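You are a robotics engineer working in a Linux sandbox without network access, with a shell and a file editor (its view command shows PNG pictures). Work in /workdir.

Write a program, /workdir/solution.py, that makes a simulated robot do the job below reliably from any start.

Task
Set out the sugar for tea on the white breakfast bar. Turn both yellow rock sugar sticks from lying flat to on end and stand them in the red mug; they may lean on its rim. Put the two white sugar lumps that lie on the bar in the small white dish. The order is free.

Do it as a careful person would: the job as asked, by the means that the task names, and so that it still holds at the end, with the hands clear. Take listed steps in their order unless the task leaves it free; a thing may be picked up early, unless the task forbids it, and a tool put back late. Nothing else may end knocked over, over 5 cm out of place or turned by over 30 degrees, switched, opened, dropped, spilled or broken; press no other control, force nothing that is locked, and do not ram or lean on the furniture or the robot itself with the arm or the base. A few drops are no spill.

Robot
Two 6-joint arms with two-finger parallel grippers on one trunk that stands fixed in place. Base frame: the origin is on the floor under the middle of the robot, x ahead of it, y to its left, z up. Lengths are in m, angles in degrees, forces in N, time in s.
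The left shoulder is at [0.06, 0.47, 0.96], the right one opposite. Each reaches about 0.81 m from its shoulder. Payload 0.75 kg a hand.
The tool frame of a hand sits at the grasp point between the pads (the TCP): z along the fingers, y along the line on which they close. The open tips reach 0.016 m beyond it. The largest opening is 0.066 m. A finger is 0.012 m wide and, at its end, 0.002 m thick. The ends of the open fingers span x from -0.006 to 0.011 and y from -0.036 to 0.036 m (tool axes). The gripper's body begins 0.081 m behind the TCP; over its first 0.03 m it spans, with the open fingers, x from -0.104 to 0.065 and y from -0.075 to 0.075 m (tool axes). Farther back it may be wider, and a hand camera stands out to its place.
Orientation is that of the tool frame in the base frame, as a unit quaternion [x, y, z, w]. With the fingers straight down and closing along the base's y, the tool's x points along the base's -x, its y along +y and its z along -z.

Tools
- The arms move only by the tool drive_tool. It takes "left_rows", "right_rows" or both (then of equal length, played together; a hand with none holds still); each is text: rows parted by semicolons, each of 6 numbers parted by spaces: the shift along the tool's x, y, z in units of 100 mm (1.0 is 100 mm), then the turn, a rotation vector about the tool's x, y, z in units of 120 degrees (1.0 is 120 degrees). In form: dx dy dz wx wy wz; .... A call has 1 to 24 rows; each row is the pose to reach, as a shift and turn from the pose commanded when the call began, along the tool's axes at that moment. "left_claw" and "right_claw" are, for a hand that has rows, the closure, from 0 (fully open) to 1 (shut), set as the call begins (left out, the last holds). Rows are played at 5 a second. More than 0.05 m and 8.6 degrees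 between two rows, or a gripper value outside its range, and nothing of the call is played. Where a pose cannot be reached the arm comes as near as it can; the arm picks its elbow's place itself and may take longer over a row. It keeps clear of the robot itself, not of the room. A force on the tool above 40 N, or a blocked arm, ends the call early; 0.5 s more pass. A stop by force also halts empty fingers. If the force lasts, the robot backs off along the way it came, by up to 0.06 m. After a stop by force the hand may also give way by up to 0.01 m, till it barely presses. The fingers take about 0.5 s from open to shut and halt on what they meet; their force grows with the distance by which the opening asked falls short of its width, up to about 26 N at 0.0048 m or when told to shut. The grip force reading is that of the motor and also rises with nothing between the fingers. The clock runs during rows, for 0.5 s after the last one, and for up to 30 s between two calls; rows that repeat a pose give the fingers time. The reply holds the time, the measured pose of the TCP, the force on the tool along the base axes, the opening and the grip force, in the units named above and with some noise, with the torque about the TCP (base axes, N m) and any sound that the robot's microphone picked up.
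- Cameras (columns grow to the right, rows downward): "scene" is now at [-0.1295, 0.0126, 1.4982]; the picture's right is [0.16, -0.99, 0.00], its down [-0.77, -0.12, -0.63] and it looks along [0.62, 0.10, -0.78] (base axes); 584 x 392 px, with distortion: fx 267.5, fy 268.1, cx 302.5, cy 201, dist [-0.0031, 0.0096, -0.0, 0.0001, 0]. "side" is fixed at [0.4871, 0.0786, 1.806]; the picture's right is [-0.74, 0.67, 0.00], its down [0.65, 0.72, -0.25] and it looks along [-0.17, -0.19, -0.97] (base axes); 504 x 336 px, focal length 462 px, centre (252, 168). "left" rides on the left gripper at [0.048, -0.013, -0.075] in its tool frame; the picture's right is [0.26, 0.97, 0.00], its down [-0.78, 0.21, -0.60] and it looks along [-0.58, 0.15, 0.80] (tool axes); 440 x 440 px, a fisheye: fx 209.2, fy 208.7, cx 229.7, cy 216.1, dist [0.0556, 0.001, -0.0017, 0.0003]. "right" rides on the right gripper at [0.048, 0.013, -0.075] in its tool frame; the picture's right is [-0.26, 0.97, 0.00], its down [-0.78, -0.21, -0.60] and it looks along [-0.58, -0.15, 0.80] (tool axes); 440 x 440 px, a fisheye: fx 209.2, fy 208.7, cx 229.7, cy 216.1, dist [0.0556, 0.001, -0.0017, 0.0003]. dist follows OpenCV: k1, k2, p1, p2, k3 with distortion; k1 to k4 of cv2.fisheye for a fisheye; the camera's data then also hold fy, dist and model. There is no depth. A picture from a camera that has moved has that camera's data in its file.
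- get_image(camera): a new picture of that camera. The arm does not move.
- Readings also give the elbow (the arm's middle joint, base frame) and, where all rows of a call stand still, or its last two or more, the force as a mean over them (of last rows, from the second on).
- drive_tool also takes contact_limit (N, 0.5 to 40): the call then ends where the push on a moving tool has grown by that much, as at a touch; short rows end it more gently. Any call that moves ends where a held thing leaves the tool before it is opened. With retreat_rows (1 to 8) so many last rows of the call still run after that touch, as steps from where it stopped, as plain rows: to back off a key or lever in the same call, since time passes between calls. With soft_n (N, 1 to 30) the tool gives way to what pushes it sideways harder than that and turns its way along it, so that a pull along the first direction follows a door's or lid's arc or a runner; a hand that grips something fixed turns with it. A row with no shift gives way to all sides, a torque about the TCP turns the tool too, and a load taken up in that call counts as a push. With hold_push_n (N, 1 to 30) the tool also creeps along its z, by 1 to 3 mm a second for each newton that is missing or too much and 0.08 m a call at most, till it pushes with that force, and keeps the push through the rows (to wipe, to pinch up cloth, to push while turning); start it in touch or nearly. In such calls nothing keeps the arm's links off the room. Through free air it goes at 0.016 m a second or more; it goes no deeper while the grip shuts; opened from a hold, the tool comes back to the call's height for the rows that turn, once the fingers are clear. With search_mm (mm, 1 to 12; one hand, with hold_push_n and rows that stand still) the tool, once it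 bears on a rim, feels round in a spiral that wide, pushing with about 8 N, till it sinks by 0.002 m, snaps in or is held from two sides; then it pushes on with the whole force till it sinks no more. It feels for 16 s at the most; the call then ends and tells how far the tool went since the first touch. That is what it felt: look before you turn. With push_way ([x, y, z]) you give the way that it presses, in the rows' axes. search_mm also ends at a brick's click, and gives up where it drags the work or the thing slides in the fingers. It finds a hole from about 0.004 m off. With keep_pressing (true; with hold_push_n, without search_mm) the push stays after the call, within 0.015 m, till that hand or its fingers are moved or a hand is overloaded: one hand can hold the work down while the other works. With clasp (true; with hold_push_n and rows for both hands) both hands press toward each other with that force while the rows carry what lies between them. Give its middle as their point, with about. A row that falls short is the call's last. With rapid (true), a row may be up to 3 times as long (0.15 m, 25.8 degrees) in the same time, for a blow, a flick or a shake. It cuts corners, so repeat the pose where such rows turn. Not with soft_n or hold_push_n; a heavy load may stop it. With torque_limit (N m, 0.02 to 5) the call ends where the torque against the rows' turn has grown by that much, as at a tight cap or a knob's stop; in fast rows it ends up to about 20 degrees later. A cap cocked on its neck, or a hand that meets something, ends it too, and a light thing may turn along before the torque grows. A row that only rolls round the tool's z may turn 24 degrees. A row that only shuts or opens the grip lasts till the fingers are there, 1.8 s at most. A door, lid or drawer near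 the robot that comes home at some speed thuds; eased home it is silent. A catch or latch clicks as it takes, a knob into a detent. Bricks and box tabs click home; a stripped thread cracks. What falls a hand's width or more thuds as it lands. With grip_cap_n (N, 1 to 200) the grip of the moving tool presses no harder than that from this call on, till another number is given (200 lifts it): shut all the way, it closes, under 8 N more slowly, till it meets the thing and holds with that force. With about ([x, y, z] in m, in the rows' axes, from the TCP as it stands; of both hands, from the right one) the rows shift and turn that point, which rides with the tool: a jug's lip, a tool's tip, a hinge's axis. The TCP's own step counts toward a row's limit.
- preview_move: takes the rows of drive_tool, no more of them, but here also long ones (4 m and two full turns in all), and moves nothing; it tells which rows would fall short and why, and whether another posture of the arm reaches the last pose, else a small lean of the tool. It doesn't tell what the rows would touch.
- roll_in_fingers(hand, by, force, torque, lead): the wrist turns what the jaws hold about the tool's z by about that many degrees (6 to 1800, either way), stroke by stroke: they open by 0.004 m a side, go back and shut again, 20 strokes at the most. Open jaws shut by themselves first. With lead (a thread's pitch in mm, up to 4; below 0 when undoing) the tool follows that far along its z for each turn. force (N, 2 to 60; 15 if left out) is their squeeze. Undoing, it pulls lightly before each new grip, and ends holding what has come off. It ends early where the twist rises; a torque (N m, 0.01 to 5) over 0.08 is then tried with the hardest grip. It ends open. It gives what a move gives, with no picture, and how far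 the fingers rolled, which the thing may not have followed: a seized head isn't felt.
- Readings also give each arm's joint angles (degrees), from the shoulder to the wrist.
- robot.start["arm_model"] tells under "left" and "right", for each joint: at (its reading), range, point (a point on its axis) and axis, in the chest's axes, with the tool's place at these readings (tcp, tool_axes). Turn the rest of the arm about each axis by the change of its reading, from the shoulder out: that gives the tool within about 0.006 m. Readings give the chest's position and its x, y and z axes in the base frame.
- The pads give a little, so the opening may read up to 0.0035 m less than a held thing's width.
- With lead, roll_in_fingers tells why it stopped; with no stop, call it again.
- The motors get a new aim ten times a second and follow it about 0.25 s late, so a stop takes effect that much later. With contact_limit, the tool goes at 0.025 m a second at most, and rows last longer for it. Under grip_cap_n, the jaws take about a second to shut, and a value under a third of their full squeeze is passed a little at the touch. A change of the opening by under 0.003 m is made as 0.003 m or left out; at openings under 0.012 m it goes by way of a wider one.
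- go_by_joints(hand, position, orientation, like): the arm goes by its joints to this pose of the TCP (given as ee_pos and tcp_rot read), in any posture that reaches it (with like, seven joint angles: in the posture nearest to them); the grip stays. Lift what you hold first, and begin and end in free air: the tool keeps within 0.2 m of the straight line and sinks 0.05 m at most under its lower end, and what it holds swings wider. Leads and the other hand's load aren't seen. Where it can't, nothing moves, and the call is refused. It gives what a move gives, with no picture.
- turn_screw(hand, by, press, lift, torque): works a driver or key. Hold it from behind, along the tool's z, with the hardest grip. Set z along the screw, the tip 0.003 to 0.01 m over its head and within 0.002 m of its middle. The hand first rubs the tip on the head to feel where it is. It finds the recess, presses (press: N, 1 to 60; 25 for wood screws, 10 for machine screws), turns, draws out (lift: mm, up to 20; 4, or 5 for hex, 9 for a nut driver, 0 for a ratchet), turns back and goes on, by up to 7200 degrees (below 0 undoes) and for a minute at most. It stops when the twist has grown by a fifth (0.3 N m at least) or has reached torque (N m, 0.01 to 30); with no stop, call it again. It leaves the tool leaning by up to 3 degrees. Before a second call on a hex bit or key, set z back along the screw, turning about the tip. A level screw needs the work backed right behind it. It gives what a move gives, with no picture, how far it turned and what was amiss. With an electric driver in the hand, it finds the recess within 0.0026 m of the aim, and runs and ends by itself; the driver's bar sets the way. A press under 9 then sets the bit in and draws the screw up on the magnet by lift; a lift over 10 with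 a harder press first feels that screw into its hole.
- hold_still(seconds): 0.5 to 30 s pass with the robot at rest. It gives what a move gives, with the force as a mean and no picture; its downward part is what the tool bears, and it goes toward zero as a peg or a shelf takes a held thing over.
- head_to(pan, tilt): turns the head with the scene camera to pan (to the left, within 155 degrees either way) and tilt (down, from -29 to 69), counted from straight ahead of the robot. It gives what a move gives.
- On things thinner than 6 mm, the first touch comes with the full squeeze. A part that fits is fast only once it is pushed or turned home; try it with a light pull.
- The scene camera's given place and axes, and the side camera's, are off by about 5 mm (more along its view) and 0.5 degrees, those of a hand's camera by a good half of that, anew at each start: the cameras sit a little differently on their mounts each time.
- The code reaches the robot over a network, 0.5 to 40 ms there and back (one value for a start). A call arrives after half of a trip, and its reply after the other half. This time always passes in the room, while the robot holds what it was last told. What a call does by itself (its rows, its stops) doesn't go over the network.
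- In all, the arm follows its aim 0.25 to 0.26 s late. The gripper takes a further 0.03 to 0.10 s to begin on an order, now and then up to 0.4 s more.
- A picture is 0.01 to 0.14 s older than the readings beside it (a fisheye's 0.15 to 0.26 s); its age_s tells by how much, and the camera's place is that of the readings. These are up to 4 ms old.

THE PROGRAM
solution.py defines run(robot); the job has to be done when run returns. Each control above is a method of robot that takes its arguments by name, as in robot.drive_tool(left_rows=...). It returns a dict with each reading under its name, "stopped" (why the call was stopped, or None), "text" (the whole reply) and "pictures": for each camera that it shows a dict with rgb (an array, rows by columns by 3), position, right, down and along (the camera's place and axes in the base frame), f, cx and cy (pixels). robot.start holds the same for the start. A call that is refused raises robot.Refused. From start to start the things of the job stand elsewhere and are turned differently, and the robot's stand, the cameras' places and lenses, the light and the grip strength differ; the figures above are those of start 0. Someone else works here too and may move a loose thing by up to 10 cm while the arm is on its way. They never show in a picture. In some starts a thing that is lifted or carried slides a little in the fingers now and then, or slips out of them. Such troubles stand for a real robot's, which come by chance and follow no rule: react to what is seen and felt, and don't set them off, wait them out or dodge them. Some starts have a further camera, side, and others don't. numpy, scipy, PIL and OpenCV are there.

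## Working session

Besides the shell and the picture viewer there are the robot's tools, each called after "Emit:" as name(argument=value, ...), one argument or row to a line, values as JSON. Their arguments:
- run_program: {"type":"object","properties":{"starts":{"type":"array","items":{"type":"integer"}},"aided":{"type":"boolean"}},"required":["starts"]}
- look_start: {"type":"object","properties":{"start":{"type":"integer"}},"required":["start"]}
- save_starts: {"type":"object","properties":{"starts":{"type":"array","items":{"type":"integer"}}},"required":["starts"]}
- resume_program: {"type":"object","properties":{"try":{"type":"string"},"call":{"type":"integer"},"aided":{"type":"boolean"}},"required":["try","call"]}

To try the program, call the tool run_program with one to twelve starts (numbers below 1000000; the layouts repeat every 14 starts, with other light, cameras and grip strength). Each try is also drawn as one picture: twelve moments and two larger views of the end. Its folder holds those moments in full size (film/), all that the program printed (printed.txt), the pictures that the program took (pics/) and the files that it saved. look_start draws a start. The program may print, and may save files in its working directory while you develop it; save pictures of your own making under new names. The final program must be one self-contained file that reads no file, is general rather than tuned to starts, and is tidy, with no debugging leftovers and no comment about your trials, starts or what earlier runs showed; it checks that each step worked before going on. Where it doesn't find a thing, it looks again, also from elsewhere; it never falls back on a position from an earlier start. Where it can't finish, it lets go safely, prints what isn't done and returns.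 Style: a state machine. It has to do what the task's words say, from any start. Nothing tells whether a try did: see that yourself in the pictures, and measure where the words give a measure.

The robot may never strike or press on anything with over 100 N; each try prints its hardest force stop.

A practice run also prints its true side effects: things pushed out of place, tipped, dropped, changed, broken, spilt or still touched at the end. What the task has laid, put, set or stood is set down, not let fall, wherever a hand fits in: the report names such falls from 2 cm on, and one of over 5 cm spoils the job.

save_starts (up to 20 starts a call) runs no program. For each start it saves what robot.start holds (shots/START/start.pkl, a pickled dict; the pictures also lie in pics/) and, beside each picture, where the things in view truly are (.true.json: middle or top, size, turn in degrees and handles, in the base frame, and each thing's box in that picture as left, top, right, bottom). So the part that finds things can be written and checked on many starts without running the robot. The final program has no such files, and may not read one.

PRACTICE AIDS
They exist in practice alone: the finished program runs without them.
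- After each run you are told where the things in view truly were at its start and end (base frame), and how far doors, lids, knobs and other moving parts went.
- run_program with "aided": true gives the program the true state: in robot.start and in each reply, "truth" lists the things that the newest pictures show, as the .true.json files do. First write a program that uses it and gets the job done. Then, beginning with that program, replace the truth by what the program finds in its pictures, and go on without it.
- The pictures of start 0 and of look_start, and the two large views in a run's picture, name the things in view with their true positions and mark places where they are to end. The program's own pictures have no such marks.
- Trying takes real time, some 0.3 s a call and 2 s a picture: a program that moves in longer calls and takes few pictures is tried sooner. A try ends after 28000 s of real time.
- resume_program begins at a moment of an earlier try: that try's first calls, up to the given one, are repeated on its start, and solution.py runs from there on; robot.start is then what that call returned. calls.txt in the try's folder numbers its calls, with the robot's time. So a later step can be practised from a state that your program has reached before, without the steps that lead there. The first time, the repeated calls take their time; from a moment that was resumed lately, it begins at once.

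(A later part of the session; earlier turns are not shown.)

```bash
cd /workdir; cat src/e_plan.py
```

```text
# ---------------------------------------------------------------- planning

FINGER_BALLS = [  # place along the finger, radius, places across it
    (0.014, 0.002, (0.0, 0.0035, 0.007)), (0.009, 0.003, (-0.001, 0.007)), (0.002, 0.0045, (-0.003, 0.007)),
    (-0.008, 0.007, (-0.005, 0.006)), (-0.02, 0.010, (-0.007, 0.005)), (-0.035, 0.014, (-0.01, 0.006)),
    (-0.055, 0.016, (-0.016, 0.015)), (-0.07, 0.016, (-0.016, 0.015))]
BODY_BALLS = np.array(
    [(x, y, -0.09, 0.023) for x in (-0.01, 0.01) for y in (-0.062, -0.031, 0, 0.031, 0.062)]
    + [(0.053, 0, -0.087, 0.024), (-0.05, 0, -0.11, 0.028), (-0.095, 0, -0.123, 0.044)]
    + [(0, 0, z, 0.046) for z in (-0.13, -0.17, -0.21, -0.25)])

# Pieces in their own axes: the origin is the sugar's middle, x runs along a stick to its handle.
SUGAR_BOX = {"lump": box_corners(*np.outer([LUMP_SIDE, LUMP_SIDE, LUMP_HEIGHT], [-0.5, 0.5])),
             "stick": box_corners(*np.outer([SUGAR_LENGTH, SUGAR_SIDE, SUGAR_SIDE], [-0.5, 0.5]))}
STICK_LINE = np.outer([-SUGAR_LENGTH / 2, SUGAR_LENGTH / 2, HANDLE_END], [1, 0, 0])
SUGAR_RADIUS = 0.0105
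PIECE_BALLS = {"lump": np.array([(0, 0, 0, SUGAR_RADIUS)]),
               "stick": np.array([(x, 0, 0, SUGAR_RADIUS) for x in np.linspace(-0.023, 0.023, 6)]
                                 + [(x, 0, 0, WOOD_RADIUS) for x in np.linspace(0.037, HANDLE_END, 9)])}

WALLS = {"mug": np.array([[MUG_INNER + 0.002, 0], [MUG_INNER + 0.002, MUG_HEIGHT - 0.002]]),
         "dish": np.array([[DISH_FLAT + 0.002, 0.002], [DISH_RIM - 0.001, DISH_HEIGHT - 0.002]])}
EXTENT, FAR = {"mug": 0.08, "dish": 0.05, "lump": 0.011, "stick": 0.08}, 0.04

TIP_GAP, HOVER, LIFT = 0.0015, 0.03, 0.04
RELAY_COST = 7.0


class NoWay(Exception):
    """No free path or posture was found."""


@dataclass
class Hold:
    """A piece in the hand: its own axes in those of the tool, and the width that the jaws hold."""
    piece: Thing
    pos: np.ndarray
    axes: np.ndarray
    width: float

    def points(self, shape):
        return carried(self.pos, self.axes, shape)

    def balls(self):
        balls = PIECE_BALLS[self.piece.kind]
        return np.c_[self.points(balls[:, :3]), balls[:, 3]]


@dataclass
class Stroke:
    """A straight way down to grasp or to let go, and the way out again."""
    cost: float
    pos: np.ndarray
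    axes: np.ndarray
    entry: np.ndarray
    exit: np.ndarray
    opening: float
    hold: Hold
    final: bool = True
    frame: tuple = None


def hand_balls(opening, hold=None):
    fingers = [(x, side * (opening / 2 + radius), z, radius)
               for side in (-1, 1) for z, radius, across in FINGER_BALLS for x in across]
    return np.concatenate([fingers, BODY_BALLS] + ([hold.balls()] if hold else []))


def shortfall(value, wanted):
    return np.maximum(1 - value / wanted, 0) ** 2


def cheapest(costs, extra, batch=60):
    """Near the least of costs + extra(indices), and its index; `extra` is worked out as far as needed."""
    order = np.argsort(costs)[:np.isfinite(costs).sum()]
    best = np.inf, None
    for first in range(0, len(order), batch):
        part = order[first:first + batch]
        if costs[part[0]] >= best[0] - 0.3:
            break
        totals = costs[part] + extra(part)
        if totals.min() < best[0]:
            best = totals.min(), part[totals.argmin()]
    return best


def grips(kind, any_end):
    """Ways to take a piece: cost, turn and skew of the hand, tilt, place along it, width, opening."""
    if kind == "lump":
        turn, skew, tilt, spare = grid(np.arange(4) * 90, [0, -12, 12], np.arange(-20, 51, 10), [0.02, 0.012])
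        cost = (tilt / 30) ** 2 + (skew / 12) ** 2 + 0.3 * (spare < 0.02)
        station, width = 0 * spare, 0 * spare + LUMP_SIDE
    else:
        turn, skew, tilt, station, spare = grid(
            [0, 180] if any_end else [0], [0, -5, 5, -10, 10], np.arange(-40, 41 if any_end else 11, 5),
            [0.0, 0.05, 0.075] if any_end else [0.068, 0.08, 0.093], [0.022, 0.013])
        width = np.where(station > 0, 2 * WOOD_RADIUS, SUGAR_SIDE)
        ideal = (0, 0.05) if any_end else (-22, 0.068)
        cost = (((tilt - ideal[0]) / 22) ** 2 + (skew / 7) ** 2 + 10 * np.abs(station - ideal[1])
                + 0.3 * (spare < 0.02))
    return cost, turn * DEG, skew * DEG, tilt * DEG, station, width, width + spare


def grip_pose(kind, turn, tilt, station):
    """The tool in the piece's axes, with the fingertips just off the bar."""
    axes = tool_axes(turn, tilt)
    height = MIDDLE_HEIGHT[kind] + 0.001 * (kind == "lump")
    depth = (height - TIP_GAP - np.ptp(TIP_X) / 2 * np.abs(np.sin(tilt))) / np.cos(tilt)
    pad = np.stack([station, 0 * station, 0 * station + height - MIDDLE_HEIGHT[kind]], -1)
    return pad - apply(axes, FINGERTIPS) + axes[..., 2] * depth[..., None], axes


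class Planner:
    """Chooses grasps, set-downs, viewpoints and paths for one arm, all by least cost."""

    def __init__(self, world, arm):
        self.world, self.arm, self.chain = world, arm, arm.chain
        self.low, self.high = self.chain.limits[:, 0] + 3 * DEG, self.chain.limits[:, 1] - 3 * DEG
        self.low[2:5] = self.chain.crook + 13 * DEG, -120 * DEG, 12 * DEG
        self.high[3] = 120 * DEG

    def strain(self, q):
        """Zero where the joints have room; infinite at full stretch, at a stop, with the wrist
        straight, or where the gripper would meet the forearm."""
        read = q - self.world.joint_error(self.arm.hand, q)
        room = np.minimum(read - self.low, self.high - read)
        cost = (shortfall(room, np.array([5, 6, 22, 25, 18, 5]) * DEG) * [2, 3, 4, 2, 2, 2]).sum(-1)
        off_forearm = 0.096 + 0.095 * np.sin(q[..., 4]) * np.cos(q[..., 5]) + 0.077 * np.cos(q[..., 4])
        return np.where((room > 0).all(-1) & (off_forearm > 0), cost + 2 * shortfall(off_forearm, 0.015), np.inf)

    def azimuth(self, point):
        return bearing(point[:2] - self.chain.shoulder[:2])

    def facing(self, point):
        """An easy posture that points the hand toward a place."""
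        azimuth = self.azimuth(point)
        reach = np.clip(norm(point[:2] - self.chain.shoulder[:2]), 0.35, 0.58)
        pos = at_height(self.chain.shoulder[:2] + unit(azimuth) * reach, self.world.bar_z + 0.13)
        return self.chain.joints(pos, tool_axes(azimuth, 25 * DEG))

    def distance_to(self, thing, points):
        world = self.world
        if thing.kind == "stick":
            end, neck, tip = world.stick_points(thing)
            inset = (neck - end) * 0.12
            return np.minimum(segment_distance(points, end + inset, neck - inset) - SUGAR_RADIUS,
                              segment_distance(points, neck, tip) - WOOD_RADIUS)
        if thing.kind == "lump":
            return norm(points - world.middle(thing)) - SUGAR_RADIUS
        off = points - world.foot(thing)
        section = np.stack([norm(off[:, :2]), off[:, 2]], -1)
        gap = segment_distance(section, *WALLS[thing.kind]) - 0.002
        if thing is world.mug:
            aside = np.abs(wrap(HANDLE_WAYS[:, None] - world.handle_ways())).min(1) - 5 * DEG
            aside = np.interp(bearing(off), HANDLE_WAYS, np.maximum(aside, 0), period=2 * np.pi)
            turned = at_height(section[:, :1] * unit(aside), off[:, 2])
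            gap = np.min([gap] + [norm(turned - [out, 0, up]) - 0.008 for out, up in MUG_HANDLE], 0)
        return gap

    def distance(self, points, radii):
        """From each set of balls to the nearest thing, up to FAR."""
        gaps, radii = np.full(points.shape[:-1], FAR), np.broadcast_to(radii, points.shape[:-1])
        for thing in self.world.placed() + self.world.placed(place="home"):
            close = norm(points - self.world.middle(thing)) - radii < EXTENT[thing.kind] + FAR
            gaps[close] = np.minimum(gaps[close], self.distance_to(thing, points[close]) - radii[close])
        return gaps.min(-1)

    def clearance(self, q, opening, hold=None):
        """For each posture, how far arm, hand and load stay from the things and from the bar."""
        balls = hand_balls(opening, hold)
        elbow, wrist, pos, axes = self.chain.frames(q)
        forearm = wrist[..., None, :] + (elbow - wrist)[..., None, :] * np.array([[0.2], [0.4], [0.6]])
        points = np.concatenate([carried(pos, axes, balls[:, :3]), forearm], -2)
        radii = np.r_[balls[:, 3], [0.045] * 3]
        return self.distance(points, radii), (points[..., 2] - radii).min(-1) - self.world.bar_z

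    def crowding(self, q, opening, hold=None, wanted=0.012):
        """Cost of coming near things or bar along each line of postures."""
        things, bar = (gap.min(-1) for gap in self.clearance(q, opening, hold))
        return np.where((things > 0) & (bar > -0.004), 8 * shortfall(things, wanted), np.inf)

    def lines(self, pos, axes, shift, count):
        """Postures from each pose along a straight shift."""
        way = np.asarray(shift)[..., None, :] * np.linspace(0, 1, count)[:, None]
        return self.chain.joints(pos[..., None, :] + way, axes[..., None, :, :])

    def put_in_vessel(self, hold):
        """The best set-down in mug or dish; the first piece goes to the far side, out of the way."""
        world, kind = self.world, hold.piece.kind
        foot = world.foot(world.vessel(hold.piece))
        swing = np.array([0, -15, 15, -30, 30, -50, 50, -70, 70, -90, 90])
        spots = np.r_[circle(np.zeros(3), 0.0145 if kind == "stick" else 0.013, 12), [np.zeros(3)]]
        if kind == "stick":
            spots = np.r_[spots, circle(np.zeros(3), 0.018, 12)]
            swing, lean, spot, drop = grid(swing, [0, 5, -5, 9, 15, 22], np.arange(len(spots)), [0.0015])
            tilt = np.pi / 2 - np.arctan2(-hold.axes[2, 0], -hold.axes[0, 0]) - lean * DEG
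            cost, rise, floor = (lean / 9) ** 2, MUG_HEIGHT - MUG_FLOOR + 0.018, MUG_FLOOR
            anchor, opening, wanted = hold.points(STICK_LINE)[0], hold.width + 0.014, 0.009
        else:
            swing, tilt, spot, drop = grid(swing, np.r_[-10:30:10, 30:71:5] * DEG, np.arange(len(spots)),
                                           [0.0015, 0.006, 0.011, 0.017, 0.026])
            level = (tool_axes(0, tilt) @ hold.axes)[:, 2, 2]
            cost = 3 * (1 - level) + tilt ** 2 + (drop / 0.006) ** 2
            rise, floor = DISH_HEIGHT + 0.008, DISH_FLOOR
            anchor, opening, wanted = hold.pos, hold.width + 0.009, 0.006
        azimuth = self.azimuth(foot)
        axes = tool_axes(azimuth + swing * DEG, tilt)
        pos = foot + apply(rot(2, azimuth), spots[spot]) - apply(axes, anchor)
        pos[:, 2] += foot[2] + floor + drop - carried(pos, axes, hold.points(SUGAR_BOX[kind]))[..., 2].min(1)
        if not world.placed(kind, "home"):
            cost = cost + 3 * (1 - spots[spot, 0] / norm(spots[0])).clip(0, 1)
        entry = UP * (rise - drop[:, None])
        exits = -axes[..., 2] * 0.045 if kind == "stick" else entry
        load = self.distance(carried(pos, axes, hold.balls()[:, :3]), hold.balls()[:, 3])
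        cost = (cost + (swing / 70) ** 2 + 4 * shortfall(load, wanted)
                + self.strain(self.lines(pos, axes, entry, 2)).max(1))

        def crowding(i):
            down = self.lines(pos[i], axes[i], entry[i], 7 if kind == "stick" else 3)
            out = self.lines(pos[i], axes[i], exits[i], 3)
            return np.where(np.isfinite(self.strain(down).max(1) + self.strain(out).max(1)), np.maximum(
                self.crowding(down, hold.width, hold, wanted), self.crowding(out, opening, None, wanted)), np.inf)

        cost, k = cheapest(cost, crowding)
        return k is not None and Stroke(cost, pos[k], axes[k], entry[k], exits[k], opening, hold)

    def hold_for(self, piece, turn, tilt, station, width):
        pos, axes = grip_pose(piece.kind, turn * (piece.kind == "stick"), tilt, station)
        return Hold(piece, -pos @ axes, axes.T, width)

    def ease(self, piece, places, yaws):
        """For a piece lying at each place and yaw, the cost of taking it home in one go."""
        cost, turn, skew, tilt, station, width, _ = grips(piece.kind, False)
        best = np.full(len(places), np.inf)
        for k in np.flatnonzero((skew == 0) & (station == station.min()))[::2]:
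            put = self.put_in_vessel(self.hold_for(piece, turn[k], tilt[k], station[k], width[k]))
            if put:
                pos, axes = grip_pose(piece.kind, turn[k], tilt[k], station[k])
                q = self.lines(places + apply(rot(2, yaws), pos), rot(2, yaws) @ axes, UP * LIFT, 2)
                best = np.minimum(best, cost[k] + put.cost + self.strain(q).max(1))
        return best

    def put_on_bar(self, hold, places, yaws, onward):
        """The best of these places to lay the piece flat, given the cost of going on from each."""
        axes = rot(2, yaws) @ hold.axes.T
        pos = places + UP * 0.001 - apply(axes, hold.pos)
        down, opening = self.lines(pos, axes, UP * LIFT, 3), hold.width + 0.016
        cost, k = cheapest(onward + self.strain(down).max(1), lambda i: self.crowding(down[i], opening, hold, 0.03))
        return k is not None and Stroke(cost + RELAY_COST, pos[k], axes[k], UP * LIFT, UP * LIFT, opening, hold, False)

    def pick(self, piece, sequel, any_end=False):
        """The best grasp, counting the cost of the set-down that `sequel` finds for it."""
        cost, turn, skew, tilt, station, width, opening = grips(piece.kind, any_end)
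        pos, axes = grip_pose(piece.kind, turn + skew, tilt, station)
        middle, frame = self.world.frame(piece)
        pos, axes = middle + apply(frame, pos), frame @ axes
        down = self.lines(pos, axes, UP * LIFT, 4)
        holds = [self.hold_for(piece, *grip) for grip in zip(turn, tilt, station, width)]
        cost = cost + self.strain(down).max(1) + 0.1 * np.nan_to_num(down[:, 0, 5]) ** 2
        for gap in np.unique(opening):
            fit = np.flatnonzero((opening == gap) & np.isfinite(cost))
            cost[fit] += self.crowding(down[fit], gap, None, 0.009)
        known = {}

        def later(part):
            key = holds[part[0]].pos.round(4).tobytes()
            if key not in known:
                put = sequel(holds[part[0]])
                known[key] = put.cost if put else np.inf
            return known[key]

        piece.place = "hand"
        cost, k = cheapest(cost, later, batch=1)
        piece.place = "bar"
        return k is not None and Stroke(cost, pos[k], axes[k], UP * HOVER, UP * LIFT, opening[k], holds[k],
                                        not any_end, self.world.frame(piece))

    def follow_piece(self, grasp):
        """The same grasp at the piece's newest place, or False if it is not free there."""
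        old, new = grasp.frame, self.world.frame(grasp.hold.piece)
        turn = new[1] @ old[1].T
        grasp = replace(grasp, pos=new[0] + turn @ (grasp.pos - old[0]), axes=turn @ grasp.axes, frame=new)
        down = self.lines(grasp.pos, grasp.axes, grasp.exit, 4)
        return np.isfinite(self.strain(down).max() + self.crowding(down, grasp.opening)) and grasp

    def visible(self, pos, axes, points, balls):
        """Which points the hand's camera sees from each pose, past its fingers, load and the mug."""
        lens, sight = self.arm.mount[0], self.arm.mount[1][:, 2]
        camera = pos + apply(axes, lens)
        rays = points - camera[:, None]
        local = rays @ axes / norm(rays)[..., None]
        blocks = balls[balls[:, 2] > -0.06]
        reach = norm(blocks[:, :3] - lens)
        covered = local @ (blocks[:, :3] - lens).T / reach > np.cos((blocks[:, 3] + 0.003) / reach)
        seen = (local @ sight > np.cos(53 * DEG)) & ~covered.any(-1)
        for share in np.linspace(0.1, 0.7, 7) if self.world.mug.place == "bar" else []:
            off = points - rays * share - self.world.foot(self.world.mug)
            seen &= (norm(off[..., :2]) > MUG_OUTER + 0.005) | (off[..., 2] > MUG_HEIGHT)
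        return seen

    def best_view(self, pos, axes, cost, points, opening, hold=None, height=0.0):
        """Of these poses, the posture that best shows the points and keeps off things and bar."""
        q = self.chain.joints(pos, axes)
        cost = cost + self.strain(q) + 12 * (1 - self.visible(pos, axes, points, hand_balls(opening, hold)).mean(1))

        def danger(part):
            things, bar = self.clearance(q[part], opening, hold)
            low = 10 * shortfall(bar, height) if height else 0
            return np.where((things > 0.008) & (bar > 0.015), 5 * shortfall(things, FAR) + low, np.inf)

        k = cheapest(np.nan_to_num(cost, nan=np.inf, posinf=np.inf), danger)[1]
        if k is None:
            raise NoWay("no viewpoint")
        return q[k]

    def vantage(self, points, near, hold=None, tried=()):
        """A posture close to `near`, and away from camera places tried, with a wide view of the points."""
        world, middle = self.world, points.mean(0)
        opening = hold.width if hold else MAX_OPENING
        swing, nod, ahead, aside, reach = grid(
            np.array([0, -20, 20, -45, 45, -75, 75]) * DEG, np.array([0, -15, 15, -30, 30, -45, 45]) * DEG,
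            [0.05, -0.2], [0, -0.4, 0.4], [0.13, 0.155, 0.18, 0.22, 0.27, 0.33])
        axes = rot(2, swing) @ self.chain.pose(near)[1] @ rot(1, -nod)
        aim = apply(axes, np.stack([ahead, aside, np.ones_like(ahead)], -1))
        camera = middle - aim / norm(aim)[:, None] * reach[:, None]
        pos = camera - apply(axes, self.arm.mount[0])
        slant = norm(aim[:, :2]) / np.maximum(-aim[:, 2], 0.01)
        others = np.array([world.foot(t) + UP * LEVELS[t.kind] for t in world.placed()]).reshape(-1, 3)
        company = self.visible(pos, axes, others, hand_balls(opening, hold)) & (norm(others - middle) < 0.25)
        cost = 1.5 * slant ** 2 + 8 * reach + norm(self.chain.joints(pos, axes) - near) / (50 * DEG)
        cost += sum(8 * shortfall(norm(camera - earlier), 0.16) for earlier in tried) - 0.3 * company.sum(1)
        if hold:
            load = pos + apply(axes, hold.pos)
            cost += 8 * shortfall(world.margin_on_bar(load), 0.05) + 40 * load[:, 2]
        return self.best_view(pos, axes, cost, points, opening, hold, 0 if hold else 0.11)

    def close_view(self, grasp, points):
        """A posture just over a grasp, turned like it, that shows the points."""
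        back, up = grid([0, 0.015, 0.03, 0.05, 0.07, -0.02], [HOVER, 0.045, 0.06])
        level = at_height(unit(bearing(grasp.axes[:, 0])), 0.0)
        pos = grasp.pos + back[:, None] * level + up[:, None] * UP
        return self.best_view(pos, np.tile(grasp.axes, (len(pos), 1, 1)), 20 * np.abs(back) + 30 * up,
                              points, grasp.opening)

    def route(self, goal, opening, hold=None):
        """A free path to a posture. A load stays low and over the bar; an empty hand goes far only high up."""
        start, t = self.arm.posture, np.linspace(0, 1, 41)[:, None]
        share = t * t * (3 - 2 * t)
        plain = start + (goal - start) * share
        pos, axes = self.chain.pose(plain)
        anchor = apply(axes, hold.pos if hold else FINGERTIPS)
        curved = pos + anchor
        straight = curved[0] + (curved[-1] - curved[0]) * share
        inward = at_height(-unit(self.azimuth(straight[20])), 0.0)
        bend, lift, pull, dodge = (a[:, None, None] for a in grid(
            [0, 1], [0, 0.02, 0.045, 0.08, 0.13], [0, 0.05, 0.11, -0.05], [0, -0.06, 0.06]))
        bump = np.sin(np.minimum(4 * np.minimum(t, 1 - t), 1) * np.pi / 2)
        ways = (straight + bend * (curved - straight) + bump * lift * UP
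                + np.sin(np.pi * share) * (pull * inward + dodge * np.cross(UP, inward)))
        paths = self.chain.joints(ways - anchor, axes, plain)
        inner = self.strain(paths[:, 3:-3])
        cost = (inner.mean(1) + 12 * norm(np.diff(ways, axis=1)).sum(1)
                + np.where(np.abs(np.diff(paths, axis=1)).max((1, 2)) < 20 * DEG, 0, np.inf))
        if hold:
            cost += 10 * shortfall(self.world.margin_on_bar(ways), 0.05).mean(1) + 15 * lift.ravel()
        ends = np.minimum(*self.clearance(plain[[0, -1]], opening, hold))
        allowed = np.minimum(ends + 0.25 * norm(ways[..., None, :] - curved[[0, -1]]), 0.025).min(-1)

        def danger(part):
            things, bar = self.clearance(paths[part], opening, hold)
            lack = np.maximum(allowed[part] - np.minimum(things, bar), 0).max(1)
            touch = (np.minimum(things, bar) < np.minimum(ends.min() - 0.002, 0.006)).any(1)
            low = 0 if hold else 25 * norm(curved[-1, :2] - curved[0, :2]) * shortfall(bar, 0.11).mean(1)
            return np.where(touch, np.inf, (lack / 0.004) ** 2 + low)

        k = cheapest(cost, danger, batch=15)[1]
        if k is None:
            raise NoWay("no free path")
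        return paths[k]
```

```bash
cd /workdir; cat src/f_job.py; cat dev/wrap.py dev/build.sh
```

```text
# ---------------------------------------------------------------- the job

PARK, HEAD = np.array([0.25, 0.5, 1.15]), {"pan": 0, "tilt": 45}
GRIP_FORCE = {"lump": 15, "stick": 200}
MAX_FAILURES, MAX_SEARCHES, MAX_STEPS = 7, 3, 220


class Job:
    """The state machine: each state is a method that returns the next one.

    survey -> (search) -> choose -> inspect -> grasp -> carry -> set_down -> confirm -> survey,
    until choose finds nothing left to do. A halted move or a dead end leads to recover.
    """

    def __init__(self, robot):
        start = robot.start
        self.robot = robot
        self.world = World({hand: Chain(start["arm_model"][hand], start["chest position"]) for hand in HANDS})
        self.planners = [Planner(self.world, Arm(robot, self.world, hand)) for hand in HANDS]
        self.planner = self.piece = self.stroke = self.hold = None
        self.searches, self.calibrated = 0, set()

    @property
    def arm(self):
        return self.planner.arm

    def run(self):
        self.robot.head_to(**HEAD)
        state = self.survey
        for _ in range(MAX_STEPS):
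            try:
                state = state()
            except (Halted, NoWay, self.robot.Refused) as trouble:
                print(f"{state.__name__}: {trouble}")
                state = self.recover
            if state is None:
                break
        self.finish()

    # ------------------------------------------------------------ looking and moving

    def take_view(self, head=False):
        view = View(self.robot.get_image(camera="scene")["pictures"]["scene"]) if head else self.arm.picture()
        self.world.set_camera(view, self.world.x)
        return view

    def observe(self, view):
        if self.hold:
            corners = self.hold.points(SUGAR_BOX[self.piece.kind] * [1.1, 1.3, 1.3])
            view.held = view.silhouette(carried(*self.arm.pose, corners), 2)
        return self.world.observe(view)

    def travel(self, goal, opening=MAX_OPENING, rest=2):
        opening = self.hold.width if self.hold else opening
        path = self.planner.route(goal, max(opening, self.arm.opening), self.hold)
        self.arm.follow(path, EASY if self.hold else BRISK, None if self.hold else opening, rest)

    def glide(self, pos, axes, pace, opening=None, rest=2):
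        """Move the tool along a straight line."""
        (start, turned), share = self.arm.pose, np.linspace(0, 1, 12)[:, None]
        turns = Rotation.from_rotvec(turn_between(turned, axes) * share).as_matrix() @ turned
        path = self.arm.chain.joints(start + (pos - start) * share, turns, self.arm.posture)
        if np.isnan(path).any():
            raise NoWay("out of reach")
        self.arm.follow(path, pace, opening, rest)

    def descend(self, stroke, opening=None):
        """Go to the top of a stroke and slowly down to its end."""
        self.travel(self.arm.chain.joints(stroke.pos + stroke.entry, stroke.axes), stroke.opening, rest=0)
        self.glide(stroke.pos, stroke.axes, SLOW, opening)
        return self.arm.settle(stroke.pos, stroke.axes)

    def park(self, planner):
        """Take an empty hand off the bar and out of the head camera's view."""
        arm = planner.arm
        goal = arm.chain.joints(PARK * [1, np.sign(arm.chain.shoulder[1]), 1], tool_axes(0, 20 * DEG))
        goal[5] = np.clip(arm.posture[5], -70 * DEG, 70 * DEG)
        if norm(arm.pose[0] - arm.chain.pose(goal)[0]) > 0.04:
            arm.follow(planner.route(goal, arm.opening), BRISK, rest=0)

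    # ------------------------------------------------------------ planning

    def plan_relay(self, planner, piece):
        """A function that finds, for a hold, where to lay the piece so that one more move takes it home."""
        world = self.world
        x, y, yaws = grid(np.arange(0.28, 0.7, 0.04), np.arange(-0.4, 0.41, 0.04),
                          np.arange(0, 360, 30 if piece.kind == "lump" else 20) * DEG)
        places = at_height(np.stack([x, y], -1), world.bar_z + MIDDLE_HEIGHT[piece.kind])
        room = world.margin_on_bar(carried(places, rot(2, yaws), PIECE_BALLS[piece.kind][:, :3])).min(1)
        places, yaws = places[room > 0.04], yaws[room > 0.04]
        onward = np.min([other.ease(piece, places, yaws) for other in self.planners], 0)
        return lambda hold: planner.put_on_bar(hold, places, yaws, onward + 6 * norm(places - world.foot(piece)))

    def plan_grasp(self, piece, planners):
        """The best planner and grasp for a piece: straight home if that is easy, else by way of the bar."""
        options = [(planner, planner.pick(piece, planner.put_in_vessel)) for planner in planners]
        if not any(grasp and grasp.cost < RELAY_COST + 3 for _, grasp in options):
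            options += [(planner, planner.pick(piece, self.plan_relay(planner, piece), True)) for planner in planners]
        return min((option for option in options if option[1]), key=lambda option: option[1].cost, default=None)

    def replan_grasp(self):
        option = self.plan_grasp(self.piece, [self.planner])
        if option is None:
            raise NoWay(f"no grasp for the {self.piece.kind}")
        self.stroke = option[1]

    def replan_put(self):
        final = self.stroke.final
        put = final and self.world.vessel(self.piece).place == "bar" and self.planner.put_in_vessel(self.hold)
        self.stroke = put or self.plan_relay(self.planner, self.piece)(self.hold)
        if not self.stroke:
            raise NoWay(f"no place for the {self.piece.kind}")

    # ------------------------------------------------------------ states

    def survey(self):
        """With both hands out of the way, map the bar from the head."""
        world = self.world
        for planner in self.planners:
            self.park(planner)
        view = self.take_view(head=True)
        if world.outline is None:
            world.outline = find_bar(view, WORK_CENTRE, WORK_HALF + 0.1, world.bar_z)
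        seen, _ = self.observe(view)
        for thing in world.placed():
            if thing not in seen and world.in_view(view, thing):
                thing.place = "lost"
        return self.search if world.placed(place="lost") and self.searches < MAX_SEARCHES else self.choose

    def search(self):
        """Look for what is missing with the hand cameras, beginning where it was last."""
        world = self.world
        self.searches += 1
        spots = np.stack(grid(np.arange(0.36, 0.7, 0.16), np.arange(-0.32, 0.33, 0.16)), -1)
        spots = list(spots[world.margin_on_bar(spots) > 0])
        while spots and world.placed(place="lost"):
            spots.sort(key=lambda spot: norm(spot - world.xy(world.placed(place="lost")[0])))
            spot = at_height(spots.pop(0), world.bar_z)
            self.planner = min(self.planners, key=lambda planner: norm(planner.chain.shoulder - spot))
            for planner in self.planners:
                if planner is not self.planner:
                    self.park(planner)
            self.travel(self.planner.vantage(circle(spot, 0.08), self.planner.facing(spot)))
            self.observe(self.take_view())
        return self.survey if world.placed(place="lost") else self.choose

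    def choose(self):
        """Take the easiest piece next; lumps go first, while nothing stands in the mug."""
        world, options = self.world, []
        for piece in sorted(world.pieces, key=lambda piece: piece.failures):
            if piece.place == world.vessel(piece).place == "bar" and piece.failures < MAX_FAILURES:
                option = self.plan_grasp(piece, self.planners)
                if option:
                    options.append((option[1].cost + 2 * piece.failures + 8 * (piece.kind == "stick"), piece, *option))
                    if options[-1][0] < 5 + 8 * (piece.kind == "stick") * (not world.placed("lump")):
                        break
        if not options:
            return None
        _, self.piece, planner, self.stroke = min(options, key=lambda option: option[0])
        for other in self.planners:
            if other is not planner:
                self.park(other)
        self.planner = planner
        return self.inspect

    def inspect(self):
        """See the piece from above; an arm's first turn also takes in the vessel, to learn its errors."""
        world, planner = self.world, self.planner
        near, tried = planner.chain.joints(self.stroke.pos, self.stroke.axes), []
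        if planner not in self.calibrated:
            vessel = world.vessel(self.piece)
            self.travel(planner.vantage(world.marks(vessel), planner.facing(world.foot(vessel))))
            view = self.take_view()
            self.observe(view)
            self.calibrated.add(planner)
            tried.append(view.pos)
        for _ in range(2):
            self.travel(planner.vantage(world.marks(self.piece), near, tried=tried))
            view = self.take_view()
            if self.piece in self.observe(view)[0]:
                return self.grasp
            tried.append(view.pos)
        self.piece.place = "lost"
        raise NoWay(f"the {self.piece.kind} is not where it was")

    def grasp(self):
        """Take a last look from close by, go down, shut the jaws, lift, and check the load."""
        world, piece = self.world, self.piece
        self.replan_grasp()
        self.travel(self.planner.close_view(self.stroke, world.marks(piece)), self.stroke.opening)
        view = self.take_view()
        seen, moved = self.observe(view)
        if piece in moved or (piece not in seen and world.in_view(view, piece)):
            piece.failures += 1
            return self.inspect if piece.failures < MAX_FAILURES else self.survey
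        self.stroke = self.planner.follow_piece(self.stroke)
        if moved or not self.stroke:
            self.replan_grasp()
        grasp = self.stroke
        self.descend(grasp)
        self.hold, piece.place = grasp.hold, "hand"
        self.arm.grip(0, rows=5, grip_cap_n=GRIP_FORCE[piece.kind])
        self.take_view()
        self.glide(grasp.pos + grasp.exit, grasp.axes, EASY)
        self.check_hold([self.take_view()])
        return self.carry

    def check_hold(self, views):
        if self.arm.opening < self.hold.width - 0.006:
            self.let_go()
            raise Halted(f"the {self.piece.kind} is not in the hand")

    def let_go(self):
        self.hold, self.piece.place = None, "lost"

    def carry(self):
        """Bring the piece to where the hand's camera sees the vessel, and plan the set-down on that."""
        world, vessel, tried = self.world, self.world.vessel(self.piece), []
        self.replan_put()
        while self.stroke.final:
            near = self.planner.chain.joints(self.stroke.pos + self.stroke.entry, self.stroke.axes)
            self.travel(self.planner.vantage(world.marks(vessel), near, self.hold, tried))
            views = [self.take_view(), self.take_view(head=True)]
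            self.check_hold(views)
            (seen, moved), (_, moved_too) = (self.observe(view) for view in views)
            tried.append(views[0].pos)
            sure = vessel in seen and vessel not in moved + moved_too
            self.stroke.final = sure or len(tried) < 4
            self.replan_put()
            if sure:
                break
        return self.set_down

    def set_down(self):
        """Lower the piece till it all but touches, open the jaws a little and draw back."""
        world, piece, put = self.world, self.piece, self.stroke
        self.descend(put)
        self.check_hold([self.take_view()])
        pos, axes = self.arm.pose
        self.arm.grip(put.opening, rows=5)
        self.hold = None
        if not put.final:
            world.put(piece, pos + axes @ put.hold.pos, bearing(axes @ put.hold.axes[:, 0]), 0.004)
        elif piece.kind == "stick":
            end = carried(pos, axes, put.hold.points(STICK_LINE))[0] - world.foot(world.mug)
            piece.place, piece.rest = "home", at_height(end, MUG_FLOOR) + np.outer([0, SUGAR_LENGTH, STICK_LENGTH], UP)
        else:
            middle = pos + axes @ put.hold.pos - world.foot(world.dish)
            piece.place, piece.rest = "home", at_height(middle, DISH_FLOOR + LUMP_HEIGHT / 2)
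        self.glide(put.pos + put.exit, put.axes, EASY)
        return self.confirm if put.final else self.survey

    def confirm(self):
        world, vessel = self.world, self.world.vessel(self.piece)
        first = self.take_view()
        self.observe(first)
        self.travel(self.planner.vantage(world.marks(vessel), self.arm.posture, tried=[first.pos]))
        self.observe(self.take_view())
        return self.survey

    def recover(self):
        if self.piece:
            self.piece.failures += 1
        if self.hold:
            self.check_hold([self.take_view()])
            return self.carry
        return self.survey

    def finish(self):
        for planner in self.planners:
            self.park(planner)
        left = [piece for piece in self.world.pieces if piece.place != "home"]
        for piece in left:
            print(f"Not done: a {piece.kind} is not in the {self.world.vessel(piece).kind}.")
        if not left:
            print("Done: both sticks stand in the mug and both lumps lie in the dish.")


def run(robot):
    Job(robot).run()


# ---- development only
import pickle as _pickle, time as _time, traceback as _tb, copy as _copy
np.set_printoptions(precision=1, suppress=True, linewidth=220)
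class _Spy:
    def __init__(s, robot):
        s._r = robot; s.start = robot.start; s.Refused = robot.Refused; s.log = [('start', {}, dict(robot.start))]; s.n = 0; s.t = 0; s.state = None
    def __getattr__(s, name):
        f = getattr(s._r, name)
        def call(**k):
            s.n += 1
            r = f(**k); s.log.append((name, k, r)); s.t = r.get('time', s.t)
            if r.get('stopped'): print('   !! call', s.n, name, 'STOPPED', r['stopped'], '|', r['text'][:200].replace('\n', ' / '))
            if 'short' in r.get('text', ''): print('   !! call', s.n, [l for l in r['text'].split('\n') if 'short' in l])
            return r
        return call
def _trace(cls, name, before=None, after=None):
    f = getattr(cls, name)
    def g(self, *a, **k):
        t0 = _time.process_time(); c = before(self, *a, **k) if before else None
        r = f(self, *a, **k)
        if after: after(self, r, c, _time.process_time() - t0, *a, **k)
        return r
    g.__name__ = name; setattr(cls, name, g)
def _enter(name):
    def f(job):
        SPY.state = name; SPY.job = job
        print('[%d t=%.0f] %s' % (SPY.n, SPY.t, name), job.planner.arm.hand if job.planner else '', job.world.things.index(job.piece) if job.piece else '')
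    return f
for _n in 'survey search choose inspect grasp carry set_down confirm recover back_off'.split():
    if hasattr(Job, _n): _trace(Job, _n, _enter(_n))
def _obs(W, r, c, dt, v):
    print('     %d look %s' % (SPY.n, v.hand or 'head'), ''.join(t.kind[0] if t in r[0] else '?' if t.place == 'bar' and W.in_view(v, t) else '-' if t.place == 'bar' else t.place[:2].upper() for t in W.things),
          'step', (v.pos - c) * 1000, [(t.kind, (W.xy(t) * 1000).round().tolist()) for t in r[1]] or '')
_trace(World, 'observe', lambda W, v: v.pos.copy(), _obs)
def _tv(job, v, c, dt, head=False):
    SPY.log.append(('note', dict(n=SPY.n, state=SPY.state, hand=job.planner and job.arm.hand, pose=job.planner and job.arm.pose, cam=(v.pos, v.axes), x=job.world.x.copy(),
        things=[(t.place, t.rest) for t in job.world.things], piece=job.piece and job.world.things.index(job.piece), hold=job.hold and (job.hold.pos, job.hold.axes, job.hold.width)), None))
_trace(Job, 'take_view', None, _tv)
def _desc(job, r, c, dt, st, *a):
    q = job.arm.posture
    print('     %d descend cost %.1f final %s tilt %.0f left %s q %s' % (SPY.n, st.cost, st.final, np.arccos(-st.axes[2, 2]) / DEG, (job.arm.pose[0] - st.pos) * 1000, (q / DEG).round().astype(int).tolist()))
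_trace(Job, 'descend', None, _desc)
_trace(Job, 'plan_grasp', None, lambda job, r, c, dt, piece, pl: print('     plan', job.world.things.index(piece), r and (r[0].arm.hand, round(float(r[1].cost), 1), r[1].final), '%.1fs' % dt))
_run = run
def run(robot):
    global SPY
    SPY = _Spy(robot)
    try: _run(SPY)
    except Exception: print(_tb.format_exc())
    finally:
        _pickle.dump(SPY.log, open('log.pkl', 'wb')); W = SPY.job.world
        print('rest', [None if t.rest is None else (t.rest[::2] if t.kind == 'stick' else t.rest).round(3).tolist() for t in W.pieces], 't', SPY.t)
#!/bin/sh
cd /workdir
if [ "$1" = final ]; then cat src/[a-y]_*.py > solution.py; else cat src/[a-y]_*.py dev/wrap.py > solution.py; fi
python3 -c "import ast;ast.parse(open('solution.py').read())" && wc -l solution.py
```

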